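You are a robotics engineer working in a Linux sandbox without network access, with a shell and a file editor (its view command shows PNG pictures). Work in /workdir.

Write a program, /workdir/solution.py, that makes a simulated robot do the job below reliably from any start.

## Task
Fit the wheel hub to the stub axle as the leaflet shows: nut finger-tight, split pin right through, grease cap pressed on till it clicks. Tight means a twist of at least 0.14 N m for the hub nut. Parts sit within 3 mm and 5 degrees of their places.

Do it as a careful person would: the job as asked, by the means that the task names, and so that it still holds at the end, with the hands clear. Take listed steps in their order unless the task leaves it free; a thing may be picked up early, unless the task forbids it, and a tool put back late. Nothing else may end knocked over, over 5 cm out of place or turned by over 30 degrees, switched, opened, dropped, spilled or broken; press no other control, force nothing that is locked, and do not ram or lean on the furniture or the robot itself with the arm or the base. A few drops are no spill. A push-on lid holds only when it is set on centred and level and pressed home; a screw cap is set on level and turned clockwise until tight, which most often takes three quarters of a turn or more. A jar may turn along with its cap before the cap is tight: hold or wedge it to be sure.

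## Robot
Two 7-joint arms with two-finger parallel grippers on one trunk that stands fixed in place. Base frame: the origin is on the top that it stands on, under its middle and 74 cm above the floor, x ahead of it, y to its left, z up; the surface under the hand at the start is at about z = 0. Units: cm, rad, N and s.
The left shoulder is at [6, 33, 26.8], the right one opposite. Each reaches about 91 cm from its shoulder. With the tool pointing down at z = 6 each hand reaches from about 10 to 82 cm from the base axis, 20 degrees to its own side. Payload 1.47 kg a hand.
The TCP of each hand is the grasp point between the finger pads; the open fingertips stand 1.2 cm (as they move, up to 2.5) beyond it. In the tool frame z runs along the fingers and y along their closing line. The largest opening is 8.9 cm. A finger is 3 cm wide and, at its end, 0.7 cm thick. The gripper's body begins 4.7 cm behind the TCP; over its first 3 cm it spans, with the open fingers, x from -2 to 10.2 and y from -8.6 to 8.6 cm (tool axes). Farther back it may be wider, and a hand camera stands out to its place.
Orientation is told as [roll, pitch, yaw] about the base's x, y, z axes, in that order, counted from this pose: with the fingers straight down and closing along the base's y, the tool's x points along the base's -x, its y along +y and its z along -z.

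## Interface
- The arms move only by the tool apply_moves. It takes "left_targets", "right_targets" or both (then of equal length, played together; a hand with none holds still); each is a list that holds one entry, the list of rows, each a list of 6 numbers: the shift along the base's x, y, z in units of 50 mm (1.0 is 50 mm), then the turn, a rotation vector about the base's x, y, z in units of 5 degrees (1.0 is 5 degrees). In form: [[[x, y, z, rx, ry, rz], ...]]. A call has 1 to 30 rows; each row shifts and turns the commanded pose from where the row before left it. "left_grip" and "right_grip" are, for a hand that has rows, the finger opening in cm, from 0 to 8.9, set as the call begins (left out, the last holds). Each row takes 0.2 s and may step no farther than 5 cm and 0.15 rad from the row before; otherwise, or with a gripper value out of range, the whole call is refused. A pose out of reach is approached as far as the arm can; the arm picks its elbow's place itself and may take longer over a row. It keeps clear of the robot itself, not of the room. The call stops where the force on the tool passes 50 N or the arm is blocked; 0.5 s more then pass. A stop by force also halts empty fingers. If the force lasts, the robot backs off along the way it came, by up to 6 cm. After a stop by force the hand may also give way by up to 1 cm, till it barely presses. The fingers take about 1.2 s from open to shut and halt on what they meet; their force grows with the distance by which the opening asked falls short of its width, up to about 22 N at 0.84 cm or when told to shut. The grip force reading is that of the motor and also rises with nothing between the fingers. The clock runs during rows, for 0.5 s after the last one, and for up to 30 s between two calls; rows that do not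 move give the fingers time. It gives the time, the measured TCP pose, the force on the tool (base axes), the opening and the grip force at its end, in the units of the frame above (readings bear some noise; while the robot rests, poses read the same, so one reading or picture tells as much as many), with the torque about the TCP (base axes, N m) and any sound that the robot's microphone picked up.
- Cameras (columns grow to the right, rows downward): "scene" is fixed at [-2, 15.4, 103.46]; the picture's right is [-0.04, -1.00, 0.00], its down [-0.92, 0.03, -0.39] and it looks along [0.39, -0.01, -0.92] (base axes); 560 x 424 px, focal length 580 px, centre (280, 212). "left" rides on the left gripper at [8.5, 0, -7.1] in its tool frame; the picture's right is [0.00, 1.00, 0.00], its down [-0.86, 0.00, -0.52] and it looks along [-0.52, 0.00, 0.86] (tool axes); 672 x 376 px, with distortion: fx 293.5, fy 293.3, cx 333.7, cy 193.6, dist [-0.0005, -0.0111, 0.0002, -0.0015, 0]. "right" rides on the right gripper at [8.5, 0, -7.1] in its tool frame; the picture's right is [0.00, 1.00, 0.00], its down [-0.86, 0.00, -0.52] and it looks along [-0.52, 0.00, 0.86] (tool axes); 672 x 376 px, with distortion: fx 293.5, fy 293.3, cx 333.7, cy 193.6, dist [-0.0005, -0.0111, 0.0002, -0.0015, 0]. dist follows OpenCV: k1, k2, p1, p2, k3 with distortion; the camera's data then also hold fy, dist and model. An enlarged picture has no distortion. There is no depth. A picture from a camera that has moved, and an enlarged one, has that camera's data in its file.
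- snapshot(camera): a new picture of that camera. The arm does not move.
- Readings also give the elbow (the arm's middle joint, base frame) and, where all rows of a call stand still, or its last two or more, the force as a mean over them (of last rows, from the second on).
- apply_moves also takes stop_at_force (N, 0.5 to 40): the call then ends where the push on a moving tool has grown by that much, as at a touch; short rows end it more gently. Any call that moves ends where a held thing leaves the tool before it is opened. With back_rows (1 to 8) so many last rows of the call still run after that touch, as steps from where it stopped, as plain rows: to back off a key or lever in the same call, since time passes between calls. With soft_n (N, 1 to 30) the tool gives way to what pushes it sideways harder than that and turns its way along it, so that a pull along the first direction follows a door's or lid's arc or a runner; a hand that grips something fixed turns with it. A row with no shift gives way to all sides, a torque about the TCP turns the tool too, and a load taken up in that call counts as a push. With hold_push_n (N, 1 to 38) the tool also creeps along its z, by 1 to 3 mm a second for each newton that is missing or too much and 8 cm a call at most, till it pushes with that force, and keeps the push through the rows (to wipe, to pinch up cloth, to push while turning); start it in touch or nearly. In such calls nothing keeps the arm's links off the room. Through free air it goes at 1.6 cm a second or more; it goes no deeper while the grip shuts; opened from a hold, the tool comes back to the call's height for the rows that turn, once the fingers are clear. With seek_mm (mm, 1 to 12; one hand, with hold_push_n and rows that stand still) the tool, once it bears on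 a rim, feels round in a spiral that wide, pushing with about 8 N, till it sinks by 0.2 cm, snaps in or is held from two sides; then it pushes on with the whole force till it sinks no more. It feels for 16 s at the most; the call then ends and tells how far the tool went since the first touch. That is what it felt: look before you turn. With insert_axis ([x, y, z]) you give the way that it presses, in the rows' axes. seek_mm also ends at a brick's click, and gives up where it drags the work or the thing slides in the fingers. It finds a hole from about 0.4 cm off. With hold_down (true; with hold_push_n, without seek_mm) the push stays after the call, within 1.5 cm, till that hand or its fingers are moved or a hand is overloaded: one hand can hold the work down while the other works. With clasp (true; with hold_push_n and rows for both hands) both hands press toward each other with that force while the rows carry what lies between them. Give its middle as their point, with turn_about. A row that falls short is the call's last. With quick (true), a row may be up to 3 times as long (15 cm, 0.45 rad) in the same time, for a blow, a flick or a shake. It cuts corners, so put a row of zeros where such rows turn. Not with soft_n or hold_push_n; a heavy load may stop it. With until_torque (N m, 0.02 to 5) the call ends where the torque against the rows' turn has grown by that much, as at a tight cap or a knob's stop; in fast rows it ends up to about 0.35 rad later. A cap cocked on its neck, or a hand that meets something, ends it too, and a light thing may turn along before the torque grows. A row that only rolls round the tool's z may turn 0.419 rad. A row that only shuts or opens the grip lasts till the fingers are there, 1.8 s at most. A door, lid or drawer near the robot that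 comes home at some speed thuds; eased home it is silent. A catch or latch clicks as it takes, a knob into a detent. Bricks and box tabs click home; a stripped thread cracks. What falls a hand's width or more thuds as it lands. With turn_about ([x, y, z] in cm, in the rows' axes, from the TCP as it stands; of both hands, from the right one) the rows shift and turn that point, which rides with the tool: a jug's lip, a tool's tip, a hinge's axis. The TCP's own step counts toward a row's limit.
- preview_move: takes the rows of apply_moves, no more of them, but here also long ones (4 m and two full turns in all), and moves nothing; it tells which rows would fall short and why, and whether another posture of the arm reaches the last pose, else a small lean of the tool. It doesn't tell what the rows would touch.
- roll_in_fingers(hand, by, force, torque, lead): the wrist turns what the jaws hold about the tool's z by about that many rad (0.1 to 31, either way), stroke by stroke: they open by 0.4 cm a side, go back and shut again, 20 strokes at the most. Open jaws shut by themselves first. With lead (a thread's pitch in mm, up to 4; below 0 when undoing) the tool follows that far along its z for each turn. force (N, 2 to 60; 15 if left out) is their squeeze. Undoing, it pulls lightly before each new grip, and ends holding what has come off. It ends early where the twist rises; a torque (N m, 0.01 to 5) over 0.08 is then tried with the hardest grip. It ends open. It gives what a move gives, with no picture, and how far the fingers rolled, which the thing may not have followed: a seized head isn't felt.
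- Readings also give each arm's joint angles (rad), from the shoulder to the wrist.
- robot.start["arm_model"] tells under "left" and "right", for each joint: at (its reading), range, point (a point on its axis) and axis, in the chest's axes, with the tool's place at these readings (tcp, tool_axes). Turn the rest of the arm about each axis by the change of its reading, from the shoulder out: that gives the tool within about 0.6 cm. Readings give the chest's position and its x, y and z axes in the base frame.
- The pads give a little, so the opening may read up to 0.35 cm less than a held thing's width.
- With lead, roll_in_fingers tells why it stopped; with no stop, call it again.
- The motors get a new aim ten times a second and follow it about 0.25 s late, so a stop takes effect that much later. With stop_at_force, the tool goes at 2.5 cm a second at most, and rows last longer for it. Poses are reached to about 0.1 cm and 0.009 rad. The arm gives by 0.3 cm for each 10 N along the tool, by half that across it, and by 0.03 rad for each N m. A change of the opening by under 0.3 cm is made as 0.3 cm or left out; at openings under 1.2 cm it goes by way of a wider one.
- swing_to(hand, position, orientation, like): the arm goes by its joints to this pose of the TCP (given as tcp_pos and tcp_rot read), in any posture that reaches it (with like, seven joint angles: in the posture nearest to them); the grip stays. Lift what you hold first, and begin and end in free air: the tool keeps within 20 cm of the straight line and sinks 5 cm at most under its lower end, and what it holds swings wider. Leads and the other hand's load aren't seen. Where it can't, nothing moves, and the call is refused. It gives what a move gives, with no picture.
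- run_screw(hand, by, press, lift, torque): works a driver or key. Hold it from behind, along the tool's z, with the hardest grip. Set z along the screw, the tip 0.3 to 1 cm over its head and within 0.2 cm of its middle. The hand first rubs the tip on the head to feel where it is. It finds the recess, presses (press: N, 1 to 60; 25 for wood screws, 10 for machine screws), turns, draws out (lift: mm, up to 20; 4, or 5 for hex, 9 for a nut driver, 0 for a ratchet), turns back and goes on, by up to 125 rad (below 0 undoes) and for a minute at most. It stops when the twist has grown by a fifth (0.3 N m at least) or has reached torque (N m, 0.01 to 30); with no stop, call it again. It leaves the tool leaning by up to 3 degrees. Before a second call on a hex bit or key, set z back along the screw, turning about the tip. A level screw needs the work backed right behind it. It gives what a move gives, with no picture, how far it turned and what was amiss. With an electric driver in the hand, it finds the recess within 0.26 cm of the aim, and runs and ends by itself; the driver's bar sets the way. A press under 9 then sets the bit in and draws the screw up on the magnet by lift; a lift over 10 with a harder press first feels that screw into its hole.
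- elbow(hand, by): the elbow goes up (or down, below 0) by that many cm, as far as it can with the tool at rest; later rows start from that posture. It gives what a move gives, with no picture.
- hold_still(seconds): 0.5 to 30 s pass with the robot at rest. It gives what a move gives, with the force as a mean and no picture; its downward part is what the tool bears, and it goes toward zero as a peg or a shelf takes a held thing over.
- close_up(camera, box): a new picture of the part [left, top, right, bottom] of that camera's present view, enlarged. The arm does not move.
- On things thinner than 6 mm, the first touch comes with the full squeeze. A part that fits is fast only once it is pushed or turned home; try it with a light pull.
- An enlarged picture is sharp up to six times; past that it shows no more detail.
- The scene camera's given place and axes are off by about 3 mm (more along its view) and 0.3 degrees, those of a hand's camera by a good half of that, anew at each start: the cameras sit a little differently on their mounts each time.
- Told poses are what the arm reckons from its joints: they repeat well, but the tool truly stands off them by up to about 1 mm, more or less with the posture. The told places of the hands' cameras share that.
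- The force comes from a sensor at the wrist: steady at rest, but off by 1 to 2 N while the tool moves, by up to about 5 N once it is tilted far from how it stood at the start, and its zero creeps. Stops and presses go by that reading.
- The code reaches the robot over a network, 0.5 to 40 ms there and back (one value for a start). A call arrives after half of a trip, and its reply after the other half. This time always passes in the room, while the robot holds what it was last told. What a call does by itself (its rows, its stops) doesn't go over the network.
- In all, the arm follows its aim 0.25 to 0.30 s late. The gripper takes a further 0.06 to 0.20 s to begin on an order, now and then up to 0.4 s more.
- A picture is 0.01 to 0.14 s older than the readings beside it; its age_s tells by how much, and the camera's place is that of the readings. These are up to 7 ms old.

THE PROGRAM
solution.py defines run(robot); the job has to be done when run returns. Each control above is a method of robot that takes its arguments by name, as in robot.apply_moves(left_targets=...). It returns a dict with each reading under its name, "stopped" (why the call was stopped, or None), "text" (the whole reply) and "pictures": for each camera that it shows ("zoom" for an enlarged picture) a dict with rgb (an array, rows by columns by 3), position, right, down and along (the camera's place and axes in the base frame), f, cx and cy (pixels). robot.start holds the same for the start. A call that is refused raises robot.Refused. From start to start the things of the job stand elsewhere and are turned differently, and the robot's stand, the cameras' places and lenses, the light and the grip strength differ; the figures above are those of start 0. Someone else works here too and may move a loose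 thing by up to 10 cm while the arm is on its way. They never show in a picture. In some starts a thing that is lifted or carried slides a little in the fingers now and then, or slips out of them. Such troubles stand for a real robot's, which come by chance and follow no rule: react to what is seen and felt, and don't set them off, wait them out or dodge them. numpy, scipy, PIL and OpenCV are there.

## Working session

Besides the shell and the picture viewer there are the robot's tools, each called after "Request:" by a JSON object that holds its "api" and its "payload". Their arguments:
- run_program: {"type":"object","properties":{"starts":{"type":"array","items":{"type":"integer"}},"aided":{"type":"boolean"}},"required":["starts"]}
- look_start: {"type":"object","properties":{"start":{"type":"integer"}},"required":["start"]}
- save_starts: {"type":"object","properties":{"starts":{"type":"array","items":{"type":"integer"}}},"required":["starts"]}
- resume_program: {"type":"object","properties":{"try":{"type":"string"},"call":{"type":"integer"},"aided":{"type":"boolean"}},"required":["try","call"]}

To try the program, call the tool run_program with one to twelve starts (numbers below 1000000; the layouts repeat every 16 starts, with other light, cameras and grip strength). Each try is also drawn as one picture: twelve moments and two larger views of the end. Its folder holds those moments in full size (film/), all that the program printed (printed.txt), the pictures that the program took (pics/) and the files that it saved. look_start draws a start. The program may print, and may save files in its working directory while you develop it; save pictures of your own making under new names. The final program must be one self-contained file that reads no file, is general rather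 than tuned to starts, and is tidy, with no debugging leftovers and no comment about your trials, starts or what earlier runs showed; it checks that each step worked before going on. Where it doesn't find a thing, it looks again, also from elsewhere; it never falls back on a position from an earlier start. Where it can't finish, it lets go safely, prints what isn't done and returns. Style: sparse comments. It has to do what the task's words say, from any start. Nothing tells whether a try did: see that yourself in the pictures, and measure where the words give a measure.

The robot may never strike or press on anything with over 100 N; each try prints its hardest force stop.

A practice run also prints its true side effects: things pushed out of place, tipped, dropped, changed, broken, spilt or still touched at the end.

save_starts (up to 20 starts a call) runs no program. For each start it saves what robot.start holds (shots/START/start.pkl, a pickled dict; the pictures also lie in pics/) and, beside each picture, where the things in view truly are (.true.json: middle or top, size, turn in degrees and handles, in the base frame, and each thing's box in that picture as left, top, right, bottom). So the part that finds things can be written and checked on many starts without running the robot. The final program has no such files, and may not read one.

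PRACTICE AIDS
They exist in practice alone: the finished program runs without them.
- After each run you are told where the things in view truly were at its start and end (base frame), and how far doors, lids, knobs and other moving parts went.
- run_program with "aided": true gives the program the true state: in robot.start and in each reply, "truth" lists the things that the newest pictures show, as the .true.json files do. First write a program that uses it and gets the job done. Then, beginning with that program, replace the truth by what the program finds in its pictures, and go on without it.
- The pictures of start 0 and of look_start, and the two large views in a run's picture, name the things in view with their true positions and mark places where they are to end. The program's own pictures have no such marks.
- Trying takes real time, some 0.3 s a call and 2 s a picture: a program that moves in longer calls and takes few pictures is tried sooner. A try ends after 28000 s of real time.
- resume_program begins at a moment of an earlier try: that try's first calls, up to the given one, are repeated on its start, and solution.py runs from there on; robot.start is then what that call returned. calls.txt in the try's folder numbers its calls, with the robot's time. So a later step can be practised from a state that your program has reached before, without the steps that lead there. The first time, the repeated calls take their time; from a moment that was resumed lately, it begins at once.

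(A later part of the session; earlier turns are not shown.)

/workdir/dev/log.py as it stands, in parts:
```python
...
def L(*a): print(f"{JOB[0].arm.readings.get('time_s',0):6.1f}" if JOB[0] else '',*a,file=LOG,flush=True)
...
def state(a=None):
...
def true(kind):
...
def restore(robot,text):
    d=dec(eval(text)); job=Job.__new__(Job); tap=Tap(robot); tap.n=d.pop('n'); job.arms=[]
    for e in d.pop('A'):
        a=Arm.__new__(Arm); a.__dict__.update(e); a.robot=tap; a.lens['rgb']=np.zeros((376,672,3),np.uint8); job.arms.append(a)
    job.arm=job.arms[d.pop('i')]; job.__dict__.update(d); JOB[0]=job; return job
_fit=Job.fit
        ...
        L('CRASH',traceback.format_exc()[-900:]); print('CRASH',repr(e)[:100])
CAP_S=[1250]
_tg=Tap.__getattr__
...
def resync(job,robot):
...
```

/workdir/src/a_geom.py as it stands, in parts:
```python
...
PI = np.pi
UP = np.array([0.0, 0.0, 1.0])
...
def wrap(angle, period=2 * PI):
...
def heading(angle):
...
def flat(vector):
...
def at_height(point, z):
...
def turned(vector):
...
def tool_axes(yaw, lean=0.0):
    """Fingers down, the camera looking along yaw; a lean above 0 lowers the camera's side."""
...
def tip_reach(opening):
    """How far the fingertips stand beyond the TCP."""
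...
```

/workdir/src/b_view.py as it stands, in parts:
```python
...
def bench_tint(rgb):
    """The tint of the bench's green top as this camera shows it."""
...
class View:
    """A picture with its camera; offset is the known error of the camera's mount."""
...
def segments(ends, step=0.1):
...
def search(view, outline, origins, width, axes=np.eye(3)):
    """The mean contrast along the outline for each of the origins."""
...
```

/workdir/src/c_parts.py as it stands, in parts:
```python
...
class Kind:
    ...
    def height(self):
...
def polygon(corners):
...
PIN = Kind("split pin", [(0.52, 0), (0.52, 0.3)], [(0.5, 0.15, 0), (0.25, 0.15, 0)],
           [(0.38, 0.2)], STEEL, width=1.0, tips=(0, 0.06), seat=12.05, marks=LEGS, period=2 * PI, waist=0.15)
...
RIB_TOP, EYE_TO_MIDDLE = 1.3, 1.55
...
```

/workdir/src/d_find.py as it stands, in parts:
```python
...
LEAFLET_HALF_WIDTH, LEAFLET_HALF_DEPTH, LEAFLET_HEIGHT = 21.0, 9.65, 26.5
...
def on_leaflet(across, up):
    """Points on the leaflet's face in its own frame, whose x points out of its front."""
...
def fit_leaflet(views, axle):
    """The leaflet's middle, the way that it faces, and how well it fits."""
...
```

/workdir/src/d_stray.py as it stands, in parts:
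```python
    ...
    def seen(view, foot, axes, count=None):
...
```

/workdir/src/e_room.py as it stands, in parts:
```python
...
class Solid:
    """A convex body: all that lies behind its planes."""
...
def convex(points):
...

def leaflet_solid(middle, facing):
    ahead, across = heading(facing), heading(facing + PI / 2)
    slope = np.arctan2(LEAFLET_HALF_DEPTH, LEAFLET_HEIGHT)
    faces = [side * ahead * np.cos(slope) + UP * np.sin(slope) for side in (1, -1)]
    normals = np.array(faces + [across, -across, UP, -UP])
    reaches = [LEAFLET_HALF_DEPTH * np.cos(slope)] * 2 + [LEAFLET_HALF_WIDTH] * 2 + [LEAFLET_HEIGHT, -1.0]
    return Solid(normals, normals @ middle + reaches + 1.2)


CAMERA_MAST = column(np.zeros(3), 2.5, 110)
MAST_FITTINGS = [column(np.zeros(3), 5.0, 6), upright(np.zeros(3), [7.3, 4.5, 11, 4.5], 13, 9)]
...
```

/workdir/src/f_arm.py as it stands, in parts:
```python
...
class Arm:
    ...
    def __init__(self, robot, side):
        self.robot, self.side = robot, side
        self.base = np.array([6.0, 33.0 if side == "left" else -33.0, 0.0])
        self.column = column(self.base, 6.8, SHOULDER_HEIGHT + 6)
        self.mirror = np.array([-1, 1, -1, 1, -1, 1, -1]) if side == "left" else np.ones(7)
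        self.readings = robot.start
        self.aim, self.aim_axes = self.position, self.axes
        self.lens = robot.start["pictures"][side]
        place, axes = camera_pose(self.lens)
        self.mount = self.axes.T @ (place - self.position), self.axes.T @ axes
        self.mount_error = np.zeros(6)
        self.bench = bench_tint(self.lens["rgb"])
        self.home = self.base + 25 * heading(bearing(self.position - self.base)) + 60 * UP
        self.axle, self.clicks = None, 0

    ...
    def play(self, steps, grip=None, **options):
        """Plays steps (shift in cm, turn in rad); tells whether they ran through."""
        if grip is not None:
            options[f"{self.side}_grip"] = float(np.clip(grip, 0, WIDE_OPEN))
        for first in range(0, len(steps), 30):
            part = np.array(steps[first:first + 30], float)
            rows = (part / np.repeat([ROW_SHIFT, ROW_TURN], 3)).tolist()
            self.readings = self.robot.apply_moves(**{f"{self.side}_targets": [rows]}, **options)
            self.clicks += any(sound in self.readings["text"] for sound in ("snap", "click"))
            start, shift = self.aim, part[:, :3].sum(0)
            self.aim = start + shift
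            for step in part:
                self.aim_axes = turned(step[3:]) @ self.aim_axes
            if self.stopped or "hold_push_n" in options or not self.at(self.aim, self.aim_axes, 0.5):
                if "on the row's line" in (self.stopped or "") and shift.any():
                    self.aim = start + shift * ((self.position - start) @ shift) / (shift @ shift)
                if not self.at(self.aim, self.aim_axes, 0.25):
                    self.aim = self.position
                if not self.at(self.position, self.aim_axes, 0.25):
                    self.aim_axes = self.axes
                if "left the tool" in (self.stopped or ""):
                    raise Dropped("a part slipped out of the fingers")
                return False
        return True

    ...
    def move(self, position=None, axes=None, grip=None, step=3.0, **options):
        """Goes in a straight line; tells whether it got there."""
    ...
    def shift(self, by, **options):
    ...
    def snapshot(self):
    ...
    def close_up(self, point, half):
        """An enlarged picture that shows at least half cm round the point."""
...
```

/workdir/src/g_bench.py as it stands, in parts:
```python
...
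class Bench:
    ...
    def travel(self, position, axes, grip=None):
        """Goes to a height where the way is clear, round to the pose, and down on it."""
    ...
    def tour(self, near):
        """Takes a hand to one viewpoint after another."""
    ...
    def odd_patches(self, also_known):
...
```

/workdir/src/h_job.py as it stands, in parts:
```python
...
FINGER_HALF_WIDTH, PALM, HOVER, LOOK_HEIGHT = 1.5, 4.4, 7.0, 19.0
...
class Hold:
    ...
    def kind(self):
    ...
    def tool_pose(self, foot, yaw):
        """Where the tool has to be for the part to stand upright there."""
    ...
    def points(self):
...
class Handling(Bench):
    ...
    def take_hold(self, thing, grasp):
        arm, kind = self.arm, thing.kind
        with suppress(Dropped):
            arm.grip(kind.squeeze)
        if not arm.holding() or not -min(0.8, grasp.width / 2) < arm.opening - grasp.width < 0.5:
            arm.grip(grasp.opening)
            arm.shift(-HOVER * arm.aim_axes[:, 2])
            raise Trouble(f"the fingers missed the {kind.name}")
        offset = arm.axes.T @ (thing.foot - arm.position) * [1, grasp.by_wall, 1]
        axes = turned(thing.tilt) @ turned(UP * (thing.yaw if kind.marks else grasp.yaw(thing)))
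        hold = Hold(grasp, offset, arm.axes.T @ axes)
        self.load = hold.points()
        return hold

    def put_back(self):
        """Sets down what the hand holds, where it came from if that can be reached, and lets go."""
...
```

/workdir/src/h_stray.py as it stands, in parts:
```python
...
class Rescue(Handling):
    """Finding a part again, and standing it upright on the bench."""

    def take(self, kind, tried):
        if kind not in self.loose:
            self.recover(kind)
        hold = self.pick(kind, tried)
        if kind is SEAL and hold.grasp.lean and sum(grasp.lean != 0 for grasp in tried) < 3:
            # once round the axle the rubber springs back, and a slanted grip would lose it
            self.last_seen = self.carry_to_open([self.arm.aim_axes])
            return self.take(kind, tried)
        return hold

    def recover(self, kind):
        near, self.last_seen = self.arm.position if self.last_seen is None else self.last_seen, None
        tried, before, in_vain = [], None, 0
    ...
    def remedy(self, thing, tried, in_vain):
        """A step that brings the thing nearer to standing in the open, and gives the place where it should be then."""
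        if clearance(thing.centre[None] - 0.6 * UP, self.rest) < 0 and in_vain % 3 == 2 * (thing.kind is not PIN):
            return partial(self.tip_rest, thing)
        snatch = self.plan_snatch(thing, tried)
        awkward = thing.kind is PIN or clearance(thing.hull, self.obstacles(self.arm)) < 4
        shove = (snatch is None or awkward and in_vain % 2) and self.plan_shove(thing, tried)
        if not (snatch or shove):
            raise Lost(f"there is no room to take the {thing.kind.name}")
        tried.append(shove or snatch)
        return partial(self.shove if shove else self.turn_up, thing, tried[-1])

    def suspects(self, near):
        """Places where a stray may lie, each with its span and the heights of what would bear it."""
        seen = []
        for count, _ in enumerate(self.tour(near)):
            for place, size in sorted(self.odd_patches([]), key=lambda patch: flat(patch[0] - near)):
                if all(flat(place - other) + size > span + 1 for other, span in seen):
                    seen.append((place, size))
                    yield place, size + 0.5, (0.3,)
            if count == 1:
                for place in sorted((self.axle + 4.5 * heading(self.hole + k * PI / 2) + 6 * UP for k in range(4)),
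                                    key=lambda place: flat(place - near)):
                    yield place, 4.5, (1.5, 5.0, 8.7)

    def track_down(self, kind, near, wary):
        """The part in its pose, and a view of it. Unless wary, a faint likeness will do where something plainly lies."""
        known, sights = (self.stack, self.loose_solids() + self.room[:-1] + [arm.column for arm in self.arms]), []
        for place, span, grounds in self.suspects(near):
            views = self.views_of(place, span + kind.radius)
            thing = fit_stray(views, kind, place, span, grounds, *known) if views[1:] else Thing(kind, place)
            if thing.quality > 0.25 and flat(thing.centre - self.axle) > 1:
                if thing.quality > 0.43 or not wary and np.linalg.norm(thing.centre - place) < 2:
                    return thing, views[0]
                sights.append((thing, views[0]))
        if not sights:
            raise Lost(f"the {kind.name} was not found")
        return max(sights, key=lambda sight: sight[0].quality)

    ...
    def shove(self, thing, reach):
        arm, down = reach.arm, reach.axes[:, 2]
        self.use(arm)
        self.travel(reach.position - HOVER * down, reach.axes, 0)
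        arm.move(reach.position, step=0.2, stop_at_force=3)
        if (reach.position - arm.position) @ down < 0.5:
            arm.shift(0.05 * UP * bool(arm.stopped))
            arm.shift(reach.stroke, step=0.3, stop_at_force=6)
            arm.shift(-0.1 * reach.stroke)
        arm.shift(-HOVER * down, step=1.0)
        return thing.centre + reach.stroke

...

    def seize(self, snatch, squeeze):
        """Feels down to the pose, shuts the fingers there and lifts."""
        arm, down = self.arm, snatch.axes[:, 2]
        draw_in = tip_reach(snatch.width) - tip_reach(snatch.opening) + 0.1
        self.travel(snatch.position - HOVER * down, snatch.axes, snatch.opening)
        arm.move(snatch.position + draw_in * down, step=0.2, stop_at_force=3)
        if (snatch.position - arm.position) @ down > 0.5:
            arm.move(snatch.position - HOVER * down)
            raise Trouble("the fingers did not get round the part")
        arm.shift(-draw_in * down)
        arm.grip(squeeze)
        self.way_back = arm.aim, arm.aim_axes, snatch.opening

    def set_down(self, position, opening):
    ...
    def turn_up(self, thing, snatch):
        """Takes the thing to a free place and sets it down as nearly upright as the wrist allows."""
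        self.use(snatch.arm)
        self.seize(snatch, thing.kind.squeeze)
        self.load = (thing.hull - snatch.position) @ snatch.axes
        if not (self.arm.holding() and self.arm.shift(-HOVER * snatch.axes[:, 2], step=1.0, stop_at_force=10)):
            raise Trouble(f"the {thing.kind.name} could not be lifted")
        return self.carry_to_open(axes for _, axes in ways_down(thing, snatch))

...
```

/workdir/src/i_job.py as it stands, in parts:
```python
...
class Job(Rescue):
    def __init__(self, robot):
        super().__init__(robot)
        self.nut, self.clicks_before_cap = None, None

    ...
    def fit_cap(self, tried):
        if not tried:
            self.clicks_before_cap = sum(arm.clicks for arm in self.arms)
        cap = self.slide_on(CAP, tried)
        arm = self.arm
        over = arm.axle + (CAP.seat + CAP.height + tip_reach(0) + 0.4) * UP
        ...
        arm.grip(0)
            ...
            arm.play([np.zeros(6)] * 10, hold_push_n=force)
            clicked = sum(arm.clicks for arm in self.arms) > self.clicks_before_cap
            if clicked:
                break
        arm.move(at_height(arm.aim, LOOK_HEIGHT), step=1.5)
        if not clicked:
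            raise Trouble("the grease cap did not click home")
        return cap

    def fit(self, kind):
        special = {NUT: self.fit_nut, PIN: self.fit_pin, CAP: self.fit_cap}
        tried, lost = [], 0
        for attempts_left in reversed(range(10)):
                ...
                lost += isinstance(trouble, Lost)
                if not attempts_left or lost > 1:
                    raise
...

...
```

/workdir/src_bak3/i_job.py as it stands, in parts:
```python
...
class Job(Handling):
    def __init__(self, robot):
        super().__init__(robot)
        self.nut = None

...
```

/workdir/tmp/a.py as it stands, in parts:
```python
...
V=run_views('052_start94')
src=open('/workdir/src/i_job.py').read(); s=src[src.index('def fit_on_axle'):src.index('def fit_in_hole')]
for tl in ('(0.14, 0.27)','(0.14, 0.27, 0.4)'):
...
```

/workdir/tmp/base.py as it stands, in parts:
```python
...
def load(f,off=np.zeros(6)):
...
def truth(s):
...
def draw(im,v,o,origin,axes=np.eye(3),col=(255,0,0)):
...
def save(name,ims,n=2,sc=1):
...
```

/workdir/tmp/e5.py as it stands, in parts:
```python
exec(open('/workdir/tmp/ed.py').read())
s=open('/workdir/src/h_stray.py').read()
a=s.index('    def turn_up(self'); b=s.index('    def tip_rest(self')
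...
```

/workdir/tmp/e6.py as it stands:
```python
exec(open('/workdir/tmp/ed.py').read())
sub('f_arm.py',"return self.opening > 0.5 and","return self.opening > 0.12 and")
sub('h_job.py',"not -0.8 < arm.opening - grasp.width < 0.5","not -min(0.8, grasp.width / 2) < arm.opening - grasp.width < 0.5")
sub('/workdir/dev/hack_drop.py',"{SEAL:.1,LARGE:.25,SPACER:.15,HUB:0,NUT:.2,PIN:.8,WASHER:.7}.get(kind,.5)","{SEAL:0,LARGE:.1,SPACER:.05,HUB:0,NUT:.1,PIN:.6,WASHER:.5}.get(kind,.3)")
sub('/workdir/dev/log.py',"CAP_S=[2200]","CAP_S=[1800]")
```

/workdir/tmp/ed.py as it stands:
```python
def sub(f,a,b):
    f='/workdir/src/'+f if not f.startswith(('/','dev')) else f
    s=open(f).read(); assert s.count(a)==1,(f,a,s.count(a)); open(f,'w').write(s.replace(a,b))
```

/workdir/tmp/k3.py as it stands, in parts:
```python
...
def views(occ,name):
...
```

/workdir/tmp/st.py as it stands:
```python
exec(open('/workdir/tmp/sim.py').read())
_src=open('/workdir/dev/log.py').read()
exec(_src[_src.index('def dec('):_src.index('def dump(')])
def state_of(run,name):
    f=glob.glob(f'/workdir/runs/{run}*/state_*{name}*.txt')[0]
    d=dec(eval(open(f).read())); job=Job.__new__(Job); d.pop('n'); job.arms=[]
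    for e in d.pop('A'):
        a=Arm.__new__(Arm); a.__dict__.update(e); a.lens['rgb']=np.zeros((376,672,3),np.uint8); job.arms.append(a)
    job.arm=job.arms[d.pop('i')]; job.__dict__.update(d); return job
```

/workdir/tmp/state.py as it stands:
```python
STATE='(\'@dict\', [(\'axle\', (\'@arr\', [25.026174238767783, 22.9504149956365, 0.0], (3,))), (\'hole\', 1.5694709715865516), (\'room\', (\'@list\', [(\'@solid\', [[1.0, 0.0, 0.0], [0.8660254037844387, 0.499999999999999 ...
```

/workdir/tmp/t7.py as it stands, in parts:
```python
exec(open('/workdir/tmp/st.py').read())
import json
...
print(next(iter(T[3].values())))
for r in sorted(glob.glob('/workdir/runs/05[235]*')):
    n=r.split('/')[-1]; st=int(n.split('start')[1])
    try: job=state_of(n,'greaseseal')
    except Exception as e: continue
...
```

```bash
cd /workdir && cat tmp/base.py; sed -n 1,110p src/b_view.py; ls runs/053_start104/pics | head -30 | tr '\n' ' '; cat runs/053_start104/pics/003_left.json 2>/dev/null
```

```text
import sys,pickle,glob,json,time
for f in ['a_geom','b_view','c_parts','d_find','d_stray']: exec(open('/workdir/src/'+f+'.py').read())
np.set_printoptions(precision=3,suppress=True,linewidth=160)
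def pose(r,h='right'): return np.array(r[h+'_tcp_pos']),Rotation.from_euler('xyz',r[h+'_tcp_rot']).as_matrix()@TOOL_DOWN
def load(f,off=np.zeros(6)):
    pic,r=pickle.load(open(f,'rb')); return View(pic,None,off),r
def view_of(d,bench=None):
    v=View.__new__(View); v.__dict__.update(d); v.smoothed={}
    v.bench=bench_tint(v.rgb) if bench is None else bench
    v.sort_colours(v.bench)
    return v
def views_of(f): return [view_of(d) for d in pickle.load(open(f,'rb'))]
def truth(s):
    T={}
    for f in glob.glob(f'/workdir/shots/{s}/pics/*.true.json'):
        for t in json.load(open(f))['things']: T[t['name']]=t
    return T
def park(s): return views_of(f'/workdir/runs/02{0 if s<12 else 1}_start{s}/park.pkl')
def draw(im,v,o,origin,axes=np.eye(3),col=(255,0,0)):
    for p in v.project(origin+o.points@axes.T):
        if abs(p).max()<2000: cv2.circle(im,(int(round(p[0])),int(round(p[1]))),0,col,-1)
    return im
def save(name,ims,n=2,sc=1):
    ims=[cv2.resize(i if i.ndim==3 else np.dstack([i]*3),None,fx=sc,fy=sc,interpolation=cv2.INTER_AREA if sc<1 else cv2.INTER_CUBIC) for i in ims]
    w=max(i.shape[1] for i in ims); h=max(i.shape[0] for i in ims)
    W=np.zeros((h*((len(ims)+n-1)//n),w*n,3),np.uint8)
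    for k,i in enumerate(ims): W[k//n*h:k//n*h+i.shape[0],k%n*w:k%n*w+i.shape[1]]=i
    cv2.imwrite('/workdir/tmp/'+name+'.png',W[...,::-1])
ALL=pickle.load(open('/workdir/tmp/truth.pkl','rb'))
def surveys():
    for f in sorted(glob.glob('/workdir/runs/02[34]_*/survey.pkl')):
        S=pickle.load(open(f,'rb')); s=int(f.split('start')[1].split('/')[0])
        S['views']=[(n,view_of(d,S['bench'])) for n,d in S['views']]; yield s,S
NAMES={SEAL:'brown grease seal',LARGE:'large taper bearing',SPACER:'black bearing spacer',HUB:'wheel hub',SMALL:'small taper bearing',WASHER:'thrust washer',NUT:'hub nut',LOCK:'slotted nut lock',PIN:'split pin',RING:'orange centring ring',CAP:'grease cap'}
KIND={v:k for k,v in NAMES.items()}; SHORT={k:n for k,n in zip(ORDER,'seal large spacer hub small washer nut lock pin ring cap'.split())}

from PIL import Image
for f in ['e_room']: exec(open('/workdir/src/'+f+'.py').read())
def run_views(run):
    """views of a logged run: list of (call no, view, tcp, axes, opening)"""
    d=glob.glob(f'/workdir/runs/{run}*')[0]
    V=pickle.load(open(d+'/views.pkl','rb')); fs=sorted(glob.glob(d+'/pics/*_zoom.png'),key=lambda f:int(f.split('/')[-1].split('_')[0]))
    out={}
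    for (n,bench,p,ax,o,dd),f in zip(V,fs):
        out[n]=(f,bench,p,ax,o,dd)
    return out
def get(V,n):
    f,bench,p,ax,o,dd=V[n]; dd=dict(dd); dd['rgb']=np.array(Image.open(f).convert('RGB')); return view_of(dd,bench)
# ---------------------------------------------------------------- pictures

BENCH_TINT = np.array([0.30, 0.22])


def camera_pose(picture):
    axes = np.array([picture["right"], picture["down"], picture["along"]], float).T
    return np.array(picture["position"], float), Rotation.from_matrix(axes).as_matrix()


def tints(rgb):
    """Green over red and green over blue, as logarithms: these hardly change with the light."""
    logs = np.log(cv2.GaussianBlur(rgb.astype(np.float32), (0, 0), 1.0) + 4)
    return logs[..., 1:2] - logs[..., ::2]


def bench_tint(rgb):
    """The tint of the bench's green top as this camera shows it."""
    seen, tint = tints(rgb).reshape(-1, 2), BENCH_TINT
    for within in (0.18, 0.12, 0.08):
        near = seen[np.linalg.norm(seen - tint, axis=1) < within]
        if len(near) > 2000:
            tint = np.median(near, 0)
    return tint


class View:
    """A picture with its camera; offset is the known error of the camera's mount."""

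    def __init__(self, picture, pose=None, offset=np.zeros(6), bench=BENCH_TINT):
        self.rgb = np.ascontiguousarray(picture["rgb"])
        self.sort_colours(bench)
        self.told_place, self.told_axes = pose or camera_pose(picture)
        self.focal = np.array([picture["f"], picture.get("fy", picture["f"])], float)
        self.middle = np.array([picture["cx"], picture["cy"]], float) - 0.5
        self.dist = picture.get("dist", np.zeros(5))
        self.size = np.array(self.rgb.shape[1::-1])
        self.smoothed = {}
        self.correct(offset)

    def sort_colours(self, bench):
        """Marks the bare bench and the blue parts rest."""
        self.tint = tints(self.rgb) - bench + BENCH_TINT
        green = np.linalg.norm(self.tint - BENCH_TINT, axis=-1) < 0.13
        self.light = self.rgb[..., 1] / (np.median(self.rgb[green, 1]) if green.sum() > 100 else 140)
        self.bare = green & (self.light > 0.45)
        self.blue = (self.tint[..., 0] > 0.25) & (self.tint[..., 1] < -0.22)

    def correct(self, offset):
        self.place = self.told_place + self.told_axes @ offset[:3]
        self.axes = self.told_axes @ turned(offset[3:])

    def project(self, points):
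        local = (np.asarray(points, float) - self.place) @ self.axes
        depth = np.maximum(local[..., 2], 1e-3)
        x, y = local[..., 0] / depth, local[..., 1] / depth
        if np.any(self.dist):
            k1, k2, p1, p2 = self.dist[:4]
            r2 = np.minimum(x * x + y * y, 3.0)
            gain = 1 + k1 * r2 + k2 * r2 * r2
            x, y = (x * gain + 2 * p1 * x * y + p2 * (r2 + 2 * x * x),
                    y * gain + 2 * p2 * x * y + p1 * (r2 + 2 * y * y))
        return np.stack([x, y], -1) * self.focal + self.middle

    def rays(self, pixels):
        xy = (np.asarray(pixels, float) - self.middle) / self.focal
        return np.concatenate([xy, np.ones_like(xy[..., :1])], -1) @ self.axes.T

    def onto(self, pixels, z):
        rays = self.rays(pixels)
        return self.place + rays * (z - self.place[2]) / rays[..., 2:]

    def holds(self, pixels, margin=1):
        return ((pixels >= margin) & (pixels <= self.size - 1 - margin)).all(-1)

    def scale(self, point):
        """Pixels to a cm at that point."""
        return self.focal[0] / ((np.asarray(point) - self.place) @ self.axes[:, 2])

    def prospect(self, point):
        """How well the point shows: large near the camera, 0 at the picture's border."""
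        pixel = self.project(point)
        return self.scale(point) * np.clip(min(pixel.min(), (self.size - pixel).min()) / 40, 0, 1)

    def sample(self, pixels, blur=0.8):
        """Colours at the pixels, on a scale that weighs dark and bright edges alike."""
        blur = round(blur, 1)
        if blur not in self.smoothed:
            self.smoothed[blur] = cv2.GaussianBlur(np.sqrt(self.rgb.astype(np.float32) + 8), (0, 0), blur)
        return read_off(self.smoothed[blur], pixels)

    def lookup(self, image, points):
        """The image's values where the points show; 0 outside the picture."""
        pixels = self.project(points)
        return read_off(image.astype(np.float32), pixels) * self.holds(pixels)


def read_off(image, pixels):
    grid = np.clip(pixels, -1e4, 1e4).reshape(-1, pixels.shape[-2], 2).astype(np.float32)
    values = [cv2.remap(image, grid[first:first + 30000], None, cv2.INTER_LINEAR, borderMode=cv2.BORDER_REPLICATE)
              for first in range(0, len(grid), 30000)]
    return np.concatenate(values).reshape(pixels.shape[:-1] + image.shape[2:])


@dataclass
class Outline:
    """Points on a thing's edges in its own frame, each with the edge's direction."""
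    points: np.ndarray
    tangents: np.ndarray

000_left.json 000_left.png 000_right.json 000_right.png 000_scene.json 000_scene.png 004_left.json 004_left.png 005_right.json 005_right.png 006_zoom.json 006_zoom.png 013_zoom.json 013_zoom.png 019_zoom.json 019_zoom.png 025_zoom.json 025_zoom.png 030_zoom.json 030_zoom.png 033_zoom.json 033_zoom.png 037_zoom.json 037_zoom.png 047_right.json 047_right.png 048_zoom.json 048_zoom.png 049_zoom.json 049_zoom.png 
```

```bash
cd /workdir && cat > tmp/t8.py <<'E'
exec(open('/workdir/tmp/base.py').read())
def snaps(run,upto):
    d=glob.glob(f'/workdir/runs/{run}*')[0]; out=[]
    for f in sorted(glob.glob(d+'/pics/*_left.json')+glob.glob(d+'/pics/*_right.json')):
        n=int(f.split('/')[-1].split('_')[0])
        if 0<n<=upto:
            p=json.load(open(f)); p['rgb']=np.array(Image.open(f[:-4]+'png').convert('RGB')); side=f.split('_')[-1][:-5]
            b=bench_tint(np.array(Image.open(f'{d}/pics/000_{side}.png').convert('RGB')))
            out.append(View(p,None,np.zeros(6),b))
    return out
if __name__=='__main__':
    ims=[]
    for run,s in (('053_start104',8),('055_start115',3)):
        V=snaps(run,75)[:6]; T=truth(s); t=T['leaflet']; ax=next(v for k,v in T.items() if 'axle' in k) if any('axle' in k for k in T) else None
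        print(len(V),t,ax)
        border=segments(polygon(on_leaflet(np.array([-1, 1, 1, -1]), np.array([0, 0, 1, 1]))),0.2)
        for v in V:
            im=v.rgb.copy(); draw(im,v,border,at_height(t['centre'],0),turned(UP*np.radians(t['yaw']-90))); ims.append(im)
        ims+=[ims[-1]*0]*(6-len(V))
    save('m',ims,3,0.72)
E
python3 tmp/t8.py
```

```text
5 {'name': 'leaflet', 'centre': [60.0, 1.4, 13.3], 'size': [42.0, 19.3, 26.5], 'yaw': -45.0, 'tilt': 0, 'foot_top_z': [0.0, 26.5], 'box': [228, 77, 543, 398]} None
6 {'name': 'leaflet', 'centre': [52.9, 17.7, 13.3], 'size': [42.0, 19.3, 26.5], 'yaw': -100.0, 'tilt': 0, 'foot_top_z': [0.0, 26.5], 'box': [-21, 73, 262, 338]} None
```

View /workdir/tmp/m.png

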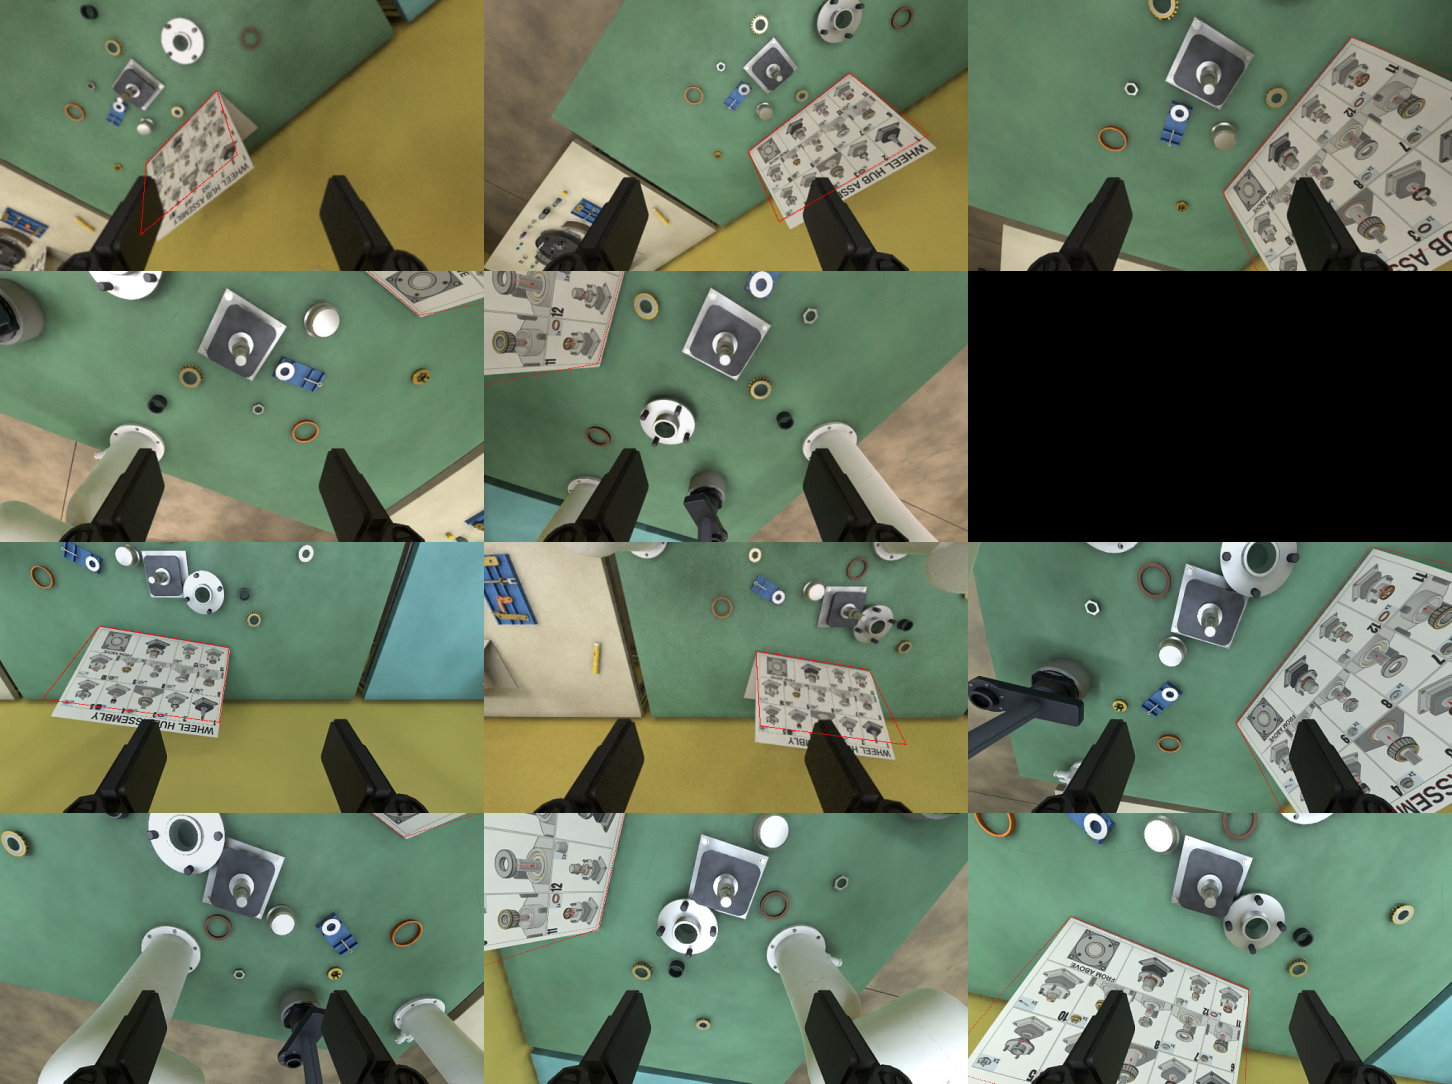

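```bash
cd /workdir && grep -n "LEAFLET" src/*.py; cat > tmp/t9.py <<'E'
__name__='x'
exec(open('/workdir/tmp/t8.py').read())
R=[(r.split('/')[-1],int(r.split('start')[1])%16) for r in sorted(glob.glob('/workdir/runs/053*'))]
D=[(snaps(r,75)[:5],truth(s)['leaflet']) for r,s in R]
for H in (26.0,26.5,27):
  row=[]
  for top in np.arange(-9,0.1,0.5):
    corners=np.array([[9.65,-21,0],[9.65,21,0],[top,21,H],[top,-21,H]])
    b=segments(polygon(corners),1.0)
    row.append(np.mean([search(v,b,[at_height(t['centre'],0)],0.3,turned(UP*np.radians(t['yaw']-90)))[0] for V,t in D for v in V]))
  print(H,np.round(row,2))
E
python3 tmp/t9.py
```

```text
src/d_find.py:14:LEAFLET_HALF_WIDTH, LEAFLET_HALF_DEPTH, LEAFLET_HEIGHT = 21.0, 9.65, 26.5
src/d_find.py:60:    return np.stack([LEAFLET_HALF_DEPTH * (1 - up), LEAFLET_HALF_WIDTH * across, LEAFLET_HEIGHT * up], -1).reshape(-1, 3)
src/e_room.py:50:    slope = np.arctan2(LEAFLET_HALF_DEPTH, LEAFLET_HEIGHT)
src/e_room.py:53:    reaches = [LEAFLET_HALF_DEPTH * np.cos(slope)] * 2 + [LEAFLET_HALF_WIDTH] * 2 + [LEAFLET_HEIGHT, -1.0]
src/g_bench.py:120:        wall = np.clip(back_edge, middle @ out - 20, middle @ out - LEAFLET_HALF_DEPTH)Traceback (most recent call last):
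  File "/workdir/tmp/t9.py", line 4, in <module>
    D=[(snaps(r,75)[:5],truth(s)['leaflet']) for r,s in R]
                        ~~~~~~~~^^^^^^^^^^^
KeyError: 'leaflet'
```

```bash
cd /workdir && cat > tmp/t9.py <<'E'
__name__='x'
exec(open('/workdir/tmp/t8.py').read())
LT={}
for s in range(36):
    t=truth(s).get('leaflet')
    if t: LT[s%16]=t
R=[(r.split('/')[-1],int(r.split('start')[1])%16) for r in sorted(glob.glob('/workdir/runs/053*'))]
D=[(snaps(r,75)[:5],LT[s]) for r,s in R]
for H in (26.0,26.5,27):
  row=[]
  for top in np.arange(-9,0.1,0.5):
    corners=np.array([[9.65,-21,0],[9.65,21,0],[top,21,H],[top,-21,H]])
    b=segments(polygon(corners),1.0)
    row.append(np.mean([search(v,b,[at_height(t['centre'],0)],0.3,turned(UP*np.radians(t['yaw']-90)))[0] for V,t in D for v in V]))
  print(H,np.round(row,2))
E
python3 tmp/t9.py
```

```text
26.0 [0.25 0.25 0.26 0.27 0.29 0.33 0.35 0.34 0.34 0.33 0.33 0.32 0.32 0.31 0.31 0.3  0.29 0.28 0.27]
26.5 [0.25 0.25 0.26 0.27 0.28 0.3  0.34 0.36 0.34 0.33 0.32 0.32 0.32 0.31 0.3  0.3  0.29 0.28 0.27]
27 [0.25 0.25 0.26 0.27 0.28 0.29 0.31 0.34 0.35 0.34 0.32 0.31 0.31 0.3  0.29 0.29 0.28 0.28 0.27]
```

```bash
cd /workdir && python3 - <<'E'
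exec(open('tmp/ed.py').read())
sub('d_find.py','LEAFLET_HALF_WIDTH, LEAFLET_HALF_DEPTH, LEAFLET_HEIGHT = 21.0, 9.65, 26.5','LEAFLET_HALF_WIDTH, LEAFLET_HALF_DEPTH, LEAFLET_HEIGHT, LEAFLET_LEAN = 21.0, 9.65, 26.5, 15.3')
sub('d_find.py','''    return np.stack([LEAFLET_HALF_DEPTH * (1 - up), LEAFLET_HALF_WIDTH * across, LEAFLET_HEIGHT * up], -1).reshape(-1, 3)''',
'''    ahead = LEAFLET_HALF_DEPTH - LEAFLET_LEAN * up
    return np.stack([ahead, LEAFLET_HALF_WIDTH * across, LEAFLET_HEIGHT * up], -1).reshape(-1, 3)''')
s=open('src/e_room.py').read(); a=s.index('def leaflet_solid'); b=s.index('CAMERA_MAST =')
s=s[:a]+'''def leaflet_solid(middle, facing):
    """The leaflet and its prop, with some room round them that grows with the height."""
    section = [(LEAFLET_HALF_DEPTH, 0), (-1.5, LEAFLET_HEIGHT), *product([-LEAFLET_HALF_DEPTH], (0, LEAFLET_HEIGHT))]
    corners = np.array([(x, side * LEAFLET_HALF_WIDTH, z) for x, z in section for side in (1, -1)])
    solid = convex(middle + corners @ turned(UP * facing).T)
    return Solid(solid.normals, solid.offsets + 1.2)


'''+s[b:]
open('src/e_room.py','w').write(s)
E
cat > tmp/t10.py <<'E'
__name__='x'
exec(open('/workdir/tmp/t8.py').read())
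LT={};AX={}
for s in range(36):
    t=truth(s).get('leaflet')
    if t: LT[s%16]=t
exec(open('/workdir/tmp/st.py').read().split('\n',1)[1].replace('Job.__new__(Job)','type("J",(),{})()').replace('Arm.__new__(Arm)','type("A",(),{})()'))
for r in sorted(glob.glob('/workdir/runs/05[235]*'))[int(sys.argv[1])::2]:
    n=r.split('/')[-1]; s=int(r.split('start')[1])%16; t=LT[s]
    job=state_of(n,'greaseseal'); V=snaps(n,6)[:2]; t0=time.time()
    m,f,q=fit_leaflet(V,job.axle); d=(m-at_height(t['centre'],0))@turned(UP*f)
    print(n,s,len(V),d[:2].round(1),'yaw %.1f q %.2f'%(np.degrees(wrap(f-np.radians(t['yaw']-90))),q),'%.1fs'%(time.time()-t0),flush=True)
E
(python3 tmp/t10.py 0 & python3 tmp/t10.py 1; wait) | sort
```

```text
052_start68 4 2 [ 0.2 -0.2] yaw 0.1 q 0.60 0.7s
052_start74 10 2 [-0.   0.4] yaw -0.6 q 0.55 0.6s
052_start91 11 2 [-0.2 -0.1] yaw 0.6 q 0.58 0.6s
052_start92 12 2 [-0.1  0.5] yaw -0.0 q 0.54 0.6s
052_start93 13 2 [-0.3  0.1] yaw 0.2 q 0.54 0.6s
052_start94 14 2 [ 0.1 -0.2] yaw 0.7 q 0.52 0.6s
052_start95 15 2 [ 0.2 -0.4] yaw 0.2 q 0.55 0.7s
052_start96 0 2 [-0.1  0.3] yaw 1.0 q 0.54 0.6s
052_start97 1 2 [0.  0.1] yaw -0.1 q 0.44 0.6s
052_start99 3 2 [ 0.1 -0.1] yaw -0.2 q 0.65 0.6s
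053_start100 4 2 [-0.4  0.3] yaw 0.1 q 0.54 0.6s
053_start101 5 2 [0.1 0.2] yaw -0.3 q 0.57 0.6s
053_start102 6 2 [-0.3 -0. ] yaw 0.1 q 0.59 0.7s
053_start103 7 2 [-0.1 -0.8] yaw -0.0 q 0.49 0.7s
053_start104 8 2 [-0.1 -0.2] yaw 0.1 q 0.60 0.6s
053_start105 9 2 [-0.3  0.1] yaw 0.0 q 0.53 0.6s
053_start106 10 2 [-0.2 -0.2] yaw 0.2 q 0.54 0.6s
053_start107 11 2 [-0.3 -0.1] yaw 0.6 q 0.58 0.6s
053_start108 12 2 [-0.1  0.5] yaw -0.0 q 0.53 0.6s
053_start109 13 2 [0.3 0.2] yaw -0.3 q 0.64 0.6s
053_start110 14 2 [-0.  -0.1] yaw 0.3 q 0.55 0.6s
053_start111 15 2 [-0.  -0.1] yaw 2.0 q 0.44 0.6s
055_start112 0 2 [ 0.  -0.2] yaw 0.5 q 0.61 0.6s
055_start113 1 2 [-0.4 -0.4] yaw 0.8 q 0.56 0.6s
055_start115 3 2 [-0.4 -0.2] yaw -0.6 q 0.57 0.6s
055_start116 4 2 [-0.  -0.3] yaw -0.3 q 0.54 0.6s
```

```bash
cd /workdir && python3 - <<'E'
exec(open('tmp/ed.py').read())
sub('h_stray.py','''        seen = []
        for count, _ in enumerate(self.tour(near)):
            for place, size in sorted(self.odd_patches([]), key=lambda patch: flat(patch[0] - near)):
                if all(flat(place - other) + size > span + 1 for other, span in seen):
                    seen.append((place, size))
                    yield place, size + 0.5, (0.3,)
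            if count == 1:
                for place in sorted((self.axle + 4.5 * heading(self.hole + k * PI / 2) + 6 * UP for k in range(4)),
                                    key=lambda place: flat(place - near)):
                    yield place, 4.5, (1.5, 5.0, 8.7)
''','''        seen = []
        for count, _ in enumerate(self.tour(near)):
            places = [(place, size + 0.5, (0.3,)) for place, size in self.odd_patches([])
                      if all(flat(place - other) + size > span + 0.5 for other, span, _ in seen)]
            seen += places
            if count == (flat(near - self.axle) > 12):
                places += [(self.axle + 4.5 * heading(self.hole + k * PI / 2) + 6 * UP, 4.5, (1.5, 5.0, 8.7))
                           for k in range(4)]
            yield from sorted(places, key=lambda entry: flat(entry[0] - near) + 2 * entry[0][2])
''')
sub('h_stray.py','''                if thing.quality > 0.43 or not wary and np.linalg.norm(thing.centre - place) < 2:
                    return thing, views[0]
''','''                likely = thing.quality > 0.43 or not wary and np.linalg.norm(thing.centre - place) < 2
                if likely and all(flat(thing.centre - end) > 3 for end in self.dead_ends):
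                    return thing, views[0]
''')
sub('h_stray.py','''        if not (snatch or shove):
''','''        if not (snatch or shove):
            self.dead_ends.append(thing.centre)
''')
sub('h_stray.py','''    """Finding a part again, and standing it upright on the bench."""

''','''    """Finding a part again, and standing it upright on the bench."""

    def __init__(self, robot):
        super().__init__(robot)
        self.dead_ends = []

''')
# cap click
sub('f_arm.py','self.axle, self.clicks = None, 0','self.axle, self.clicked = None, False')
sub('f_arm.py','self.clicks += any(','self.clicked |= any(')
sub('h_job.py','''        self.load = hold.points()
        return hold

    def put_back''','''        self.load, arm.clicked = hold.points(), False
        return hold

    def put_back''')
sub('i_job.py','self.nut, self.clicks_before_cap = None, None','self.nut = None')
sub('i_job.py','''        if not tried:
            self.clicks_before_cap = sum(arm.clicks for arm in self.arms)
''','')
sub('i_job.py','''            clicked = sum(arm.clicks for arm in self.arms) > self.clicks_before_cap
            if clicked:
                break
        arm.move(at_height(arm.aim, LOOK_HEIGHT), step=1.5)
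        if not clicked:
''','''            if arm.clicked:
                break
        arm.move(at_height(arm.aim, LOOK_HEIGHT), step=1.5)
        if not arm.clicked:
''')
sub('i_job.py','tried, lost = [], 0','tried, lost, self.dead_ends = [], 0, []')
sub('i_job.py','lost > 1:','lost > 2:')
sub('/workdir/dev/log.py','job.__dict__.update(d); JOB[0]=job; return job','job.__dict__.update(d); job.dead_ends=[]; [setattr(a,"clicked",False) for a in job.arms]; JOB[0]=job; return job')
sub('/workdir/dev/log.py','CAP_S=[1250]','CAP_S=[1800]')
E
cat > dev/pin_edge.py <<'E'

def run(robot):
    job=restore(robot,STATE); resync(job,robot); arm=job.arm
    job.room[1]=leaflet_solid(np.array([52.9,17.7,0]),np.radians(170))
    hold=job.take(PIN,[]); arm=job.arm
    yaw=np.radians(3); foot=np.array([26.5,15.2,0.0])
    position,axes=hold.tool_pose(foot+np.array([0,-3.0,0.0]),yaw)
    job.travel(position+7*UP,axes)
    job.set_down(position,2.0)
    ax=tool_axes(PI/2); a=np.array([27.7,9.5,0.06+tip_reach(0)])
    job.travel(a+7*UP,ax,0); arm.move(a,step=0.3,stop_at_force=3); arm.shift([0,4.15,0],step=0.3,stop_at_force=5); L('pushed',state()); arm.shift([0,-1,0]); arm.shift(14*UP)
    arm.close_up(foot,4); L('PLACED',true(PIN)); job.last_seen=foot
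    try: job.fit(PIN)
    except Trouble as e: print(e)
E
dev/rs 055_start115 splitpin dev/pin_edge.py
```

```text
runs/055_start115/state_splitpin.txt call 350
```

Request:
{"api": "resume_program", "payload": {"try": "055_start115", "call": 350, "aided": true}}

```text
start 115: the program ran to its end; ended at 740 s after 108 calls; force stops 0; side effects: none; picture: runs/058_start115/film.png
truly, at the start (base frame, cm): brown grease seal middle [14.5, 24.8, 0.4], turned -71.0 degrees; large taper bearing middle [37.4, 47.8, 0.8], turned 4.0 degrees; black bearing spacer middle [30.0, 44.7, 1.1], turned 105.0 degrees; wheel hub middle [29.5, 33.2, 2.7], turned -29.0 degrees; thrust washer middle [22.0, 3.4, 1.5], turned -118.0 degrees; slotted nut lock middle [11.5, -4.0, 0.9], turned -28.0 degrees; split pin middle [19.0, -2.0, 1.5], turned -118.0 degrees; orange centring ring middle [25.1, -12.9, 0.5], turned 69.0 degrees; hub nut middle [4.7, 17.2, 0.5], turned -38.0 degrees; grease cap middle [20.3, 13.5, 1.9], turned -40.0 degrees; leaflet middle [52.9, 17.7, 13.3], turned -100.0 degrees; ribbed parts rest middle [20.4, 0.5, 0.7], turned -118.0 degrees
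truly, at the end (base frame, cm): wheel hub middle [25.0, 23.1, 7.8], turned -88.0 degrees; small taper bearing middle [25.0, 23.0, 9.5], turned -83.0 degrees; thrust washer middle [25.0, 23.0, 10.4], turned -27.0 degrees; slotted nut lock middle [25.1, 23.0, 11.9], turned -91.0 degrees; split pin middle [25.1, 23.1, 12.2], turned -90.0 degrees; orange centring ring middle [25.1, -12.9, 0.5], turned 69.0 degrees; hub nut middle [25.0, 23.0, 11.2], turned 0.0 degrees; grease cap middle [20.3, 13.5, 1.9], turned -40.0 degrees; ribbed parts rest middle [20.4, 0.5, 0.7], turned -118.0 degrees; leaflet middle [52.9, 17.7, 13.3], turned -100.0 degrees
TROUBLE 627.2 the split pin could not be lifted
```

```bash
cd /workdir && dev/lg 058_start115 0 2000 230 | head -70
```

```text
 541.3 plan_grasp -> <left turn 0 lean 0 shift 1.25> 
 546.2 approach -> <split pin [18.27 -3.5 1.3] 61.4 q0.83> <left turn 0 lean 0 shift 1.25> #354 TRUE [19.0,-2.0,1.5] z[1.3,1.6] yaw -118.0 tilt 0
 550.2 #357 [17.67,-4.55,3.87] F [0.2,-0.3,0.5] ['st 9: touch']
 555.8 pick -> <hold [-1.23 -0. 2.51] pitch 0.3 yaw 0.0> p[17.75 -4.59 10.89] F[0.9 -0.2 -0.2] Mz-0.01 o0.97 g28.1
 559.8 #364 [25.29,12.15,4.53] F [0.2,-0.7,1.0] ['st 27: touch']
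 569.1 set_down #366 at [25.28 12.14 2.52] [2.97 -0.29]
 579.2 #371 [27.78,12.23,2.72] F [0.7,0.8,3.2] ['st 11: touch']
 581.9 pushed p[27.78 12.23 2.72] F[0.7 0.8 3.2] Mz-0.01 o0.0 g21.4
 584.1 PLACED TRUE [28.1,14.9,0.2] z[0.0,0.3] yaw -150.0 tilt 0
 584.1 state split pin #374
 606.3 fit_stray -> <split pin [26.8 13.95 0.04] 31.0 q0.66 t17> #389 n3 at [28.32 14.4 1.] span 2.5
 606.3 track_down -> <split pin [26.8 13.95 0.04] 31.0 q0.66 t17> #389 TRUE [28.1,14.9,0.2] z[0.0,0.3] yaw -150.0 tilt 0
 606.3 plan_grasp 
 606.3 plan_snatch -> <left [28.35 15. 3.09] [45.19 34.38] w1.0 [0. 0.]> 
 623.6 #393 [28.25,14.88,3.45] F [0.3,-0.1,-0.1] ['st 6: touch']
 627.2 TROUBLE in turn_up : the split pin could not be lifted p[28.24 14.86 3.53] F[0.2 -0.1 -0.4] Mz0.02 o0.0 g20.8
 628.9 put_back #396
 653.6 fit_stray -> <split pin [26.78 14.04 -0.05] 29.6 q0.66 t8> #411 n3 at [28.35 14.51 1.] span 2.5
 653.6 track_down -> <split pin [26.78 14.04 -0.05] 29.6 q0.66 t8> #411 TRUE [28.1,14.9,0.2] z[0.0,0.3] yaw -150.0 tilt 0
 653.6 plan_grasp 
 653.6 plan_snatch -> <left [28.35 15.05 3.14] [-135.47 -34.38] w1.0 [0. 0.]> 
 653.6 plan_shove -> <left [27.08 15.44 2.95] [-240. 28.65] w0.0 [2.75 -4.76]> 
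 680.1 shove -> [30.88 10.06 0.07] #419p[30.99 8.23 9.16] F[-0.2 0. -0.5] Mz-0.05 o0.0 g20.1
 703.7 fit_stray -> <split pin [30.13 9.99 0.02] 67.1 q0.74 t16> #434 n3 at [30.87 11.26 1.] span 2.5
 703.7 track_down -> <split pin [30.13 9.99 0.02] 67.1 q0.74 t16> #434 TRUE [30.7,11.6,0.2] z[0.0,0.3] yaw -115.0 tilt 0
 703.7 plan_grasp -> <left turn 0 lean 0 shift 1.25> 
 703.7 plan_grasp -> <left turn 0 lean 0 shift 1.25> 
 713.8 approach -> <split pin [30.1 10.03 0.] 66.1 q0.65> <left turn 0 lean 0 shift 1.25> #438 TRUE [30.7,11.6,0.2] z[0.0,0.3] yaw -115.0 tilt 0
 717.6 #441 [29.62,8.84,2.57] F [-0.2,-0.3,0.5] ['st 9: touch']
 723.6 pick -> <hold [-1.28 0. 2.52] pitch -0.2 yaw 0.1> p[29.55 8.86 9.53] F[-0.1 -0.1 -0.2] Mz-0.01 o0.97 g28.1
 727.2 measure_hold -> <hold [-1.33 0. 2.52] pitch -0.2 yaw -0.3> #448 A0.60[25.04 17.46 13.5]t0 B0.69[25.06 18.74 12.28]t0 o0.97 g28.2 was [-1.28 0. 2.52] TRUE [25.0,19.1,13.6] z[13.4,13.8] yaw -91.0 tilt 0
 728.1 axle_in -> [25.05 22.91 0.04] from [25.03 22.95 0.04]
 738.7 insert_pin p[25.02 20.14 18.98] F[-0.5 -0.3 -0.4] Mz-0.02 o1.92 g0.1
 740.0 axle_in -> [25.03 22.95 0.04] from [25.03 22.95 0.04]
 740.0 pin_in_hole -> <split pin [25.04 21.49 12.09] 90.0 q0.63> 0.03 #458A0.59[25.08 21.49 12.09]t0 B0.63[25.04 21.49 12.09]t14TRUE [25.1,23.1,12.2] z[12.0,12.5] yaw -90.0 tilt 15
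 740.0 fit ======== split pin #458
```

```bash
cd /workdir && python3 - <<'E'
exec(open('tmp/ed.py').read())
sub('h_stray.py','''    def seize(self, snatch, squeeze):
        """Feels down to the pose, shuts the fingers there and lifts."""
''','''    def seize(self, snatch, squeeze, thin=False):
        """Feels down to the pose, or to the ground under a thin thing, and shuts the fingers there."""
''')
sub('h_stray.py','arm.move(snatch.position + draw_in * down, step=0.2, stop_at_force=3)','arm.move(snatch.position + (draw_in + 0.4 * thin) * down, step=0.2, stop_at_force=3)')
sub('h_stray.py','        arm.shift(-draw_in * down)\n','        arm.shift(-draw_in * down * (not thin))\n')
sub('h_stray.py','self.seize(snatch, thing.kind.squeeze)','self.seize(snatch, thing.kind.squeeze, thing.kind is PIN)')
sub('h_stray.py','        arm.move(reach.position, step=0.2, stop_at_force=3)\n','        arm.move(reach.position + 0.4 * down * (thing.kind is PIN), step=0.2, stop_at_force=3)\n')
E
cat > dev/pin_edge.py <<'E'

def run(robot):
    job=restore(robot,STATE); resync(job,robot); arm=job.arm; CAP_S[0]+=1200
    job.room[1]=leaflet_solid(np.array([52.9,17.7,0]),np.radians(170))
    rng=np.random.default_rng(SEED)
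    for trial in range(9):
        t0=job.arm.readings['time_s']; tried=[]; job.dead_ends=[]; lost=0
        for _ in range(6):
            try: hold=job.take(PIN,tried); break
            except Trouble as e:
                job.put_back(); lost+=isinstance(e,Lost)
                if lost>2: return print('LOST',true(PIN))
        else: return print('FAILED',true(PIN))
        print('trial',trial,'took',round(job.arm.readings['time_s']-t0)); arm=job.arm
        try:
            yaw=job.hole+PI*(rng.random()<0.2); foot=arm.axle+(-EYE_TO_MIDDLE-rng.uniform(3.5,8))*heading(yaw)+13.5*UP+rng.uniform(-3,3)*heading(yaw+PI/2)
            job.travel(*hold.tool_pose(foot,yaw)); arm.play([np.zeros(6)]*5,2.0)
        except Trouble: pass
        job.put_back(); arm.shift(4*UP); arm.snapshot(); print('  dropped',true(PIN)); L('DROPPED',true(PIN))
E
echo 'SEED=1' > tmp/seed.py; dev/rs 055_start115 splitpin "tmp/seed.py dev/pin_edge.py"
```

```text
runs/055_start115/state_splitpin.txt call 350
```

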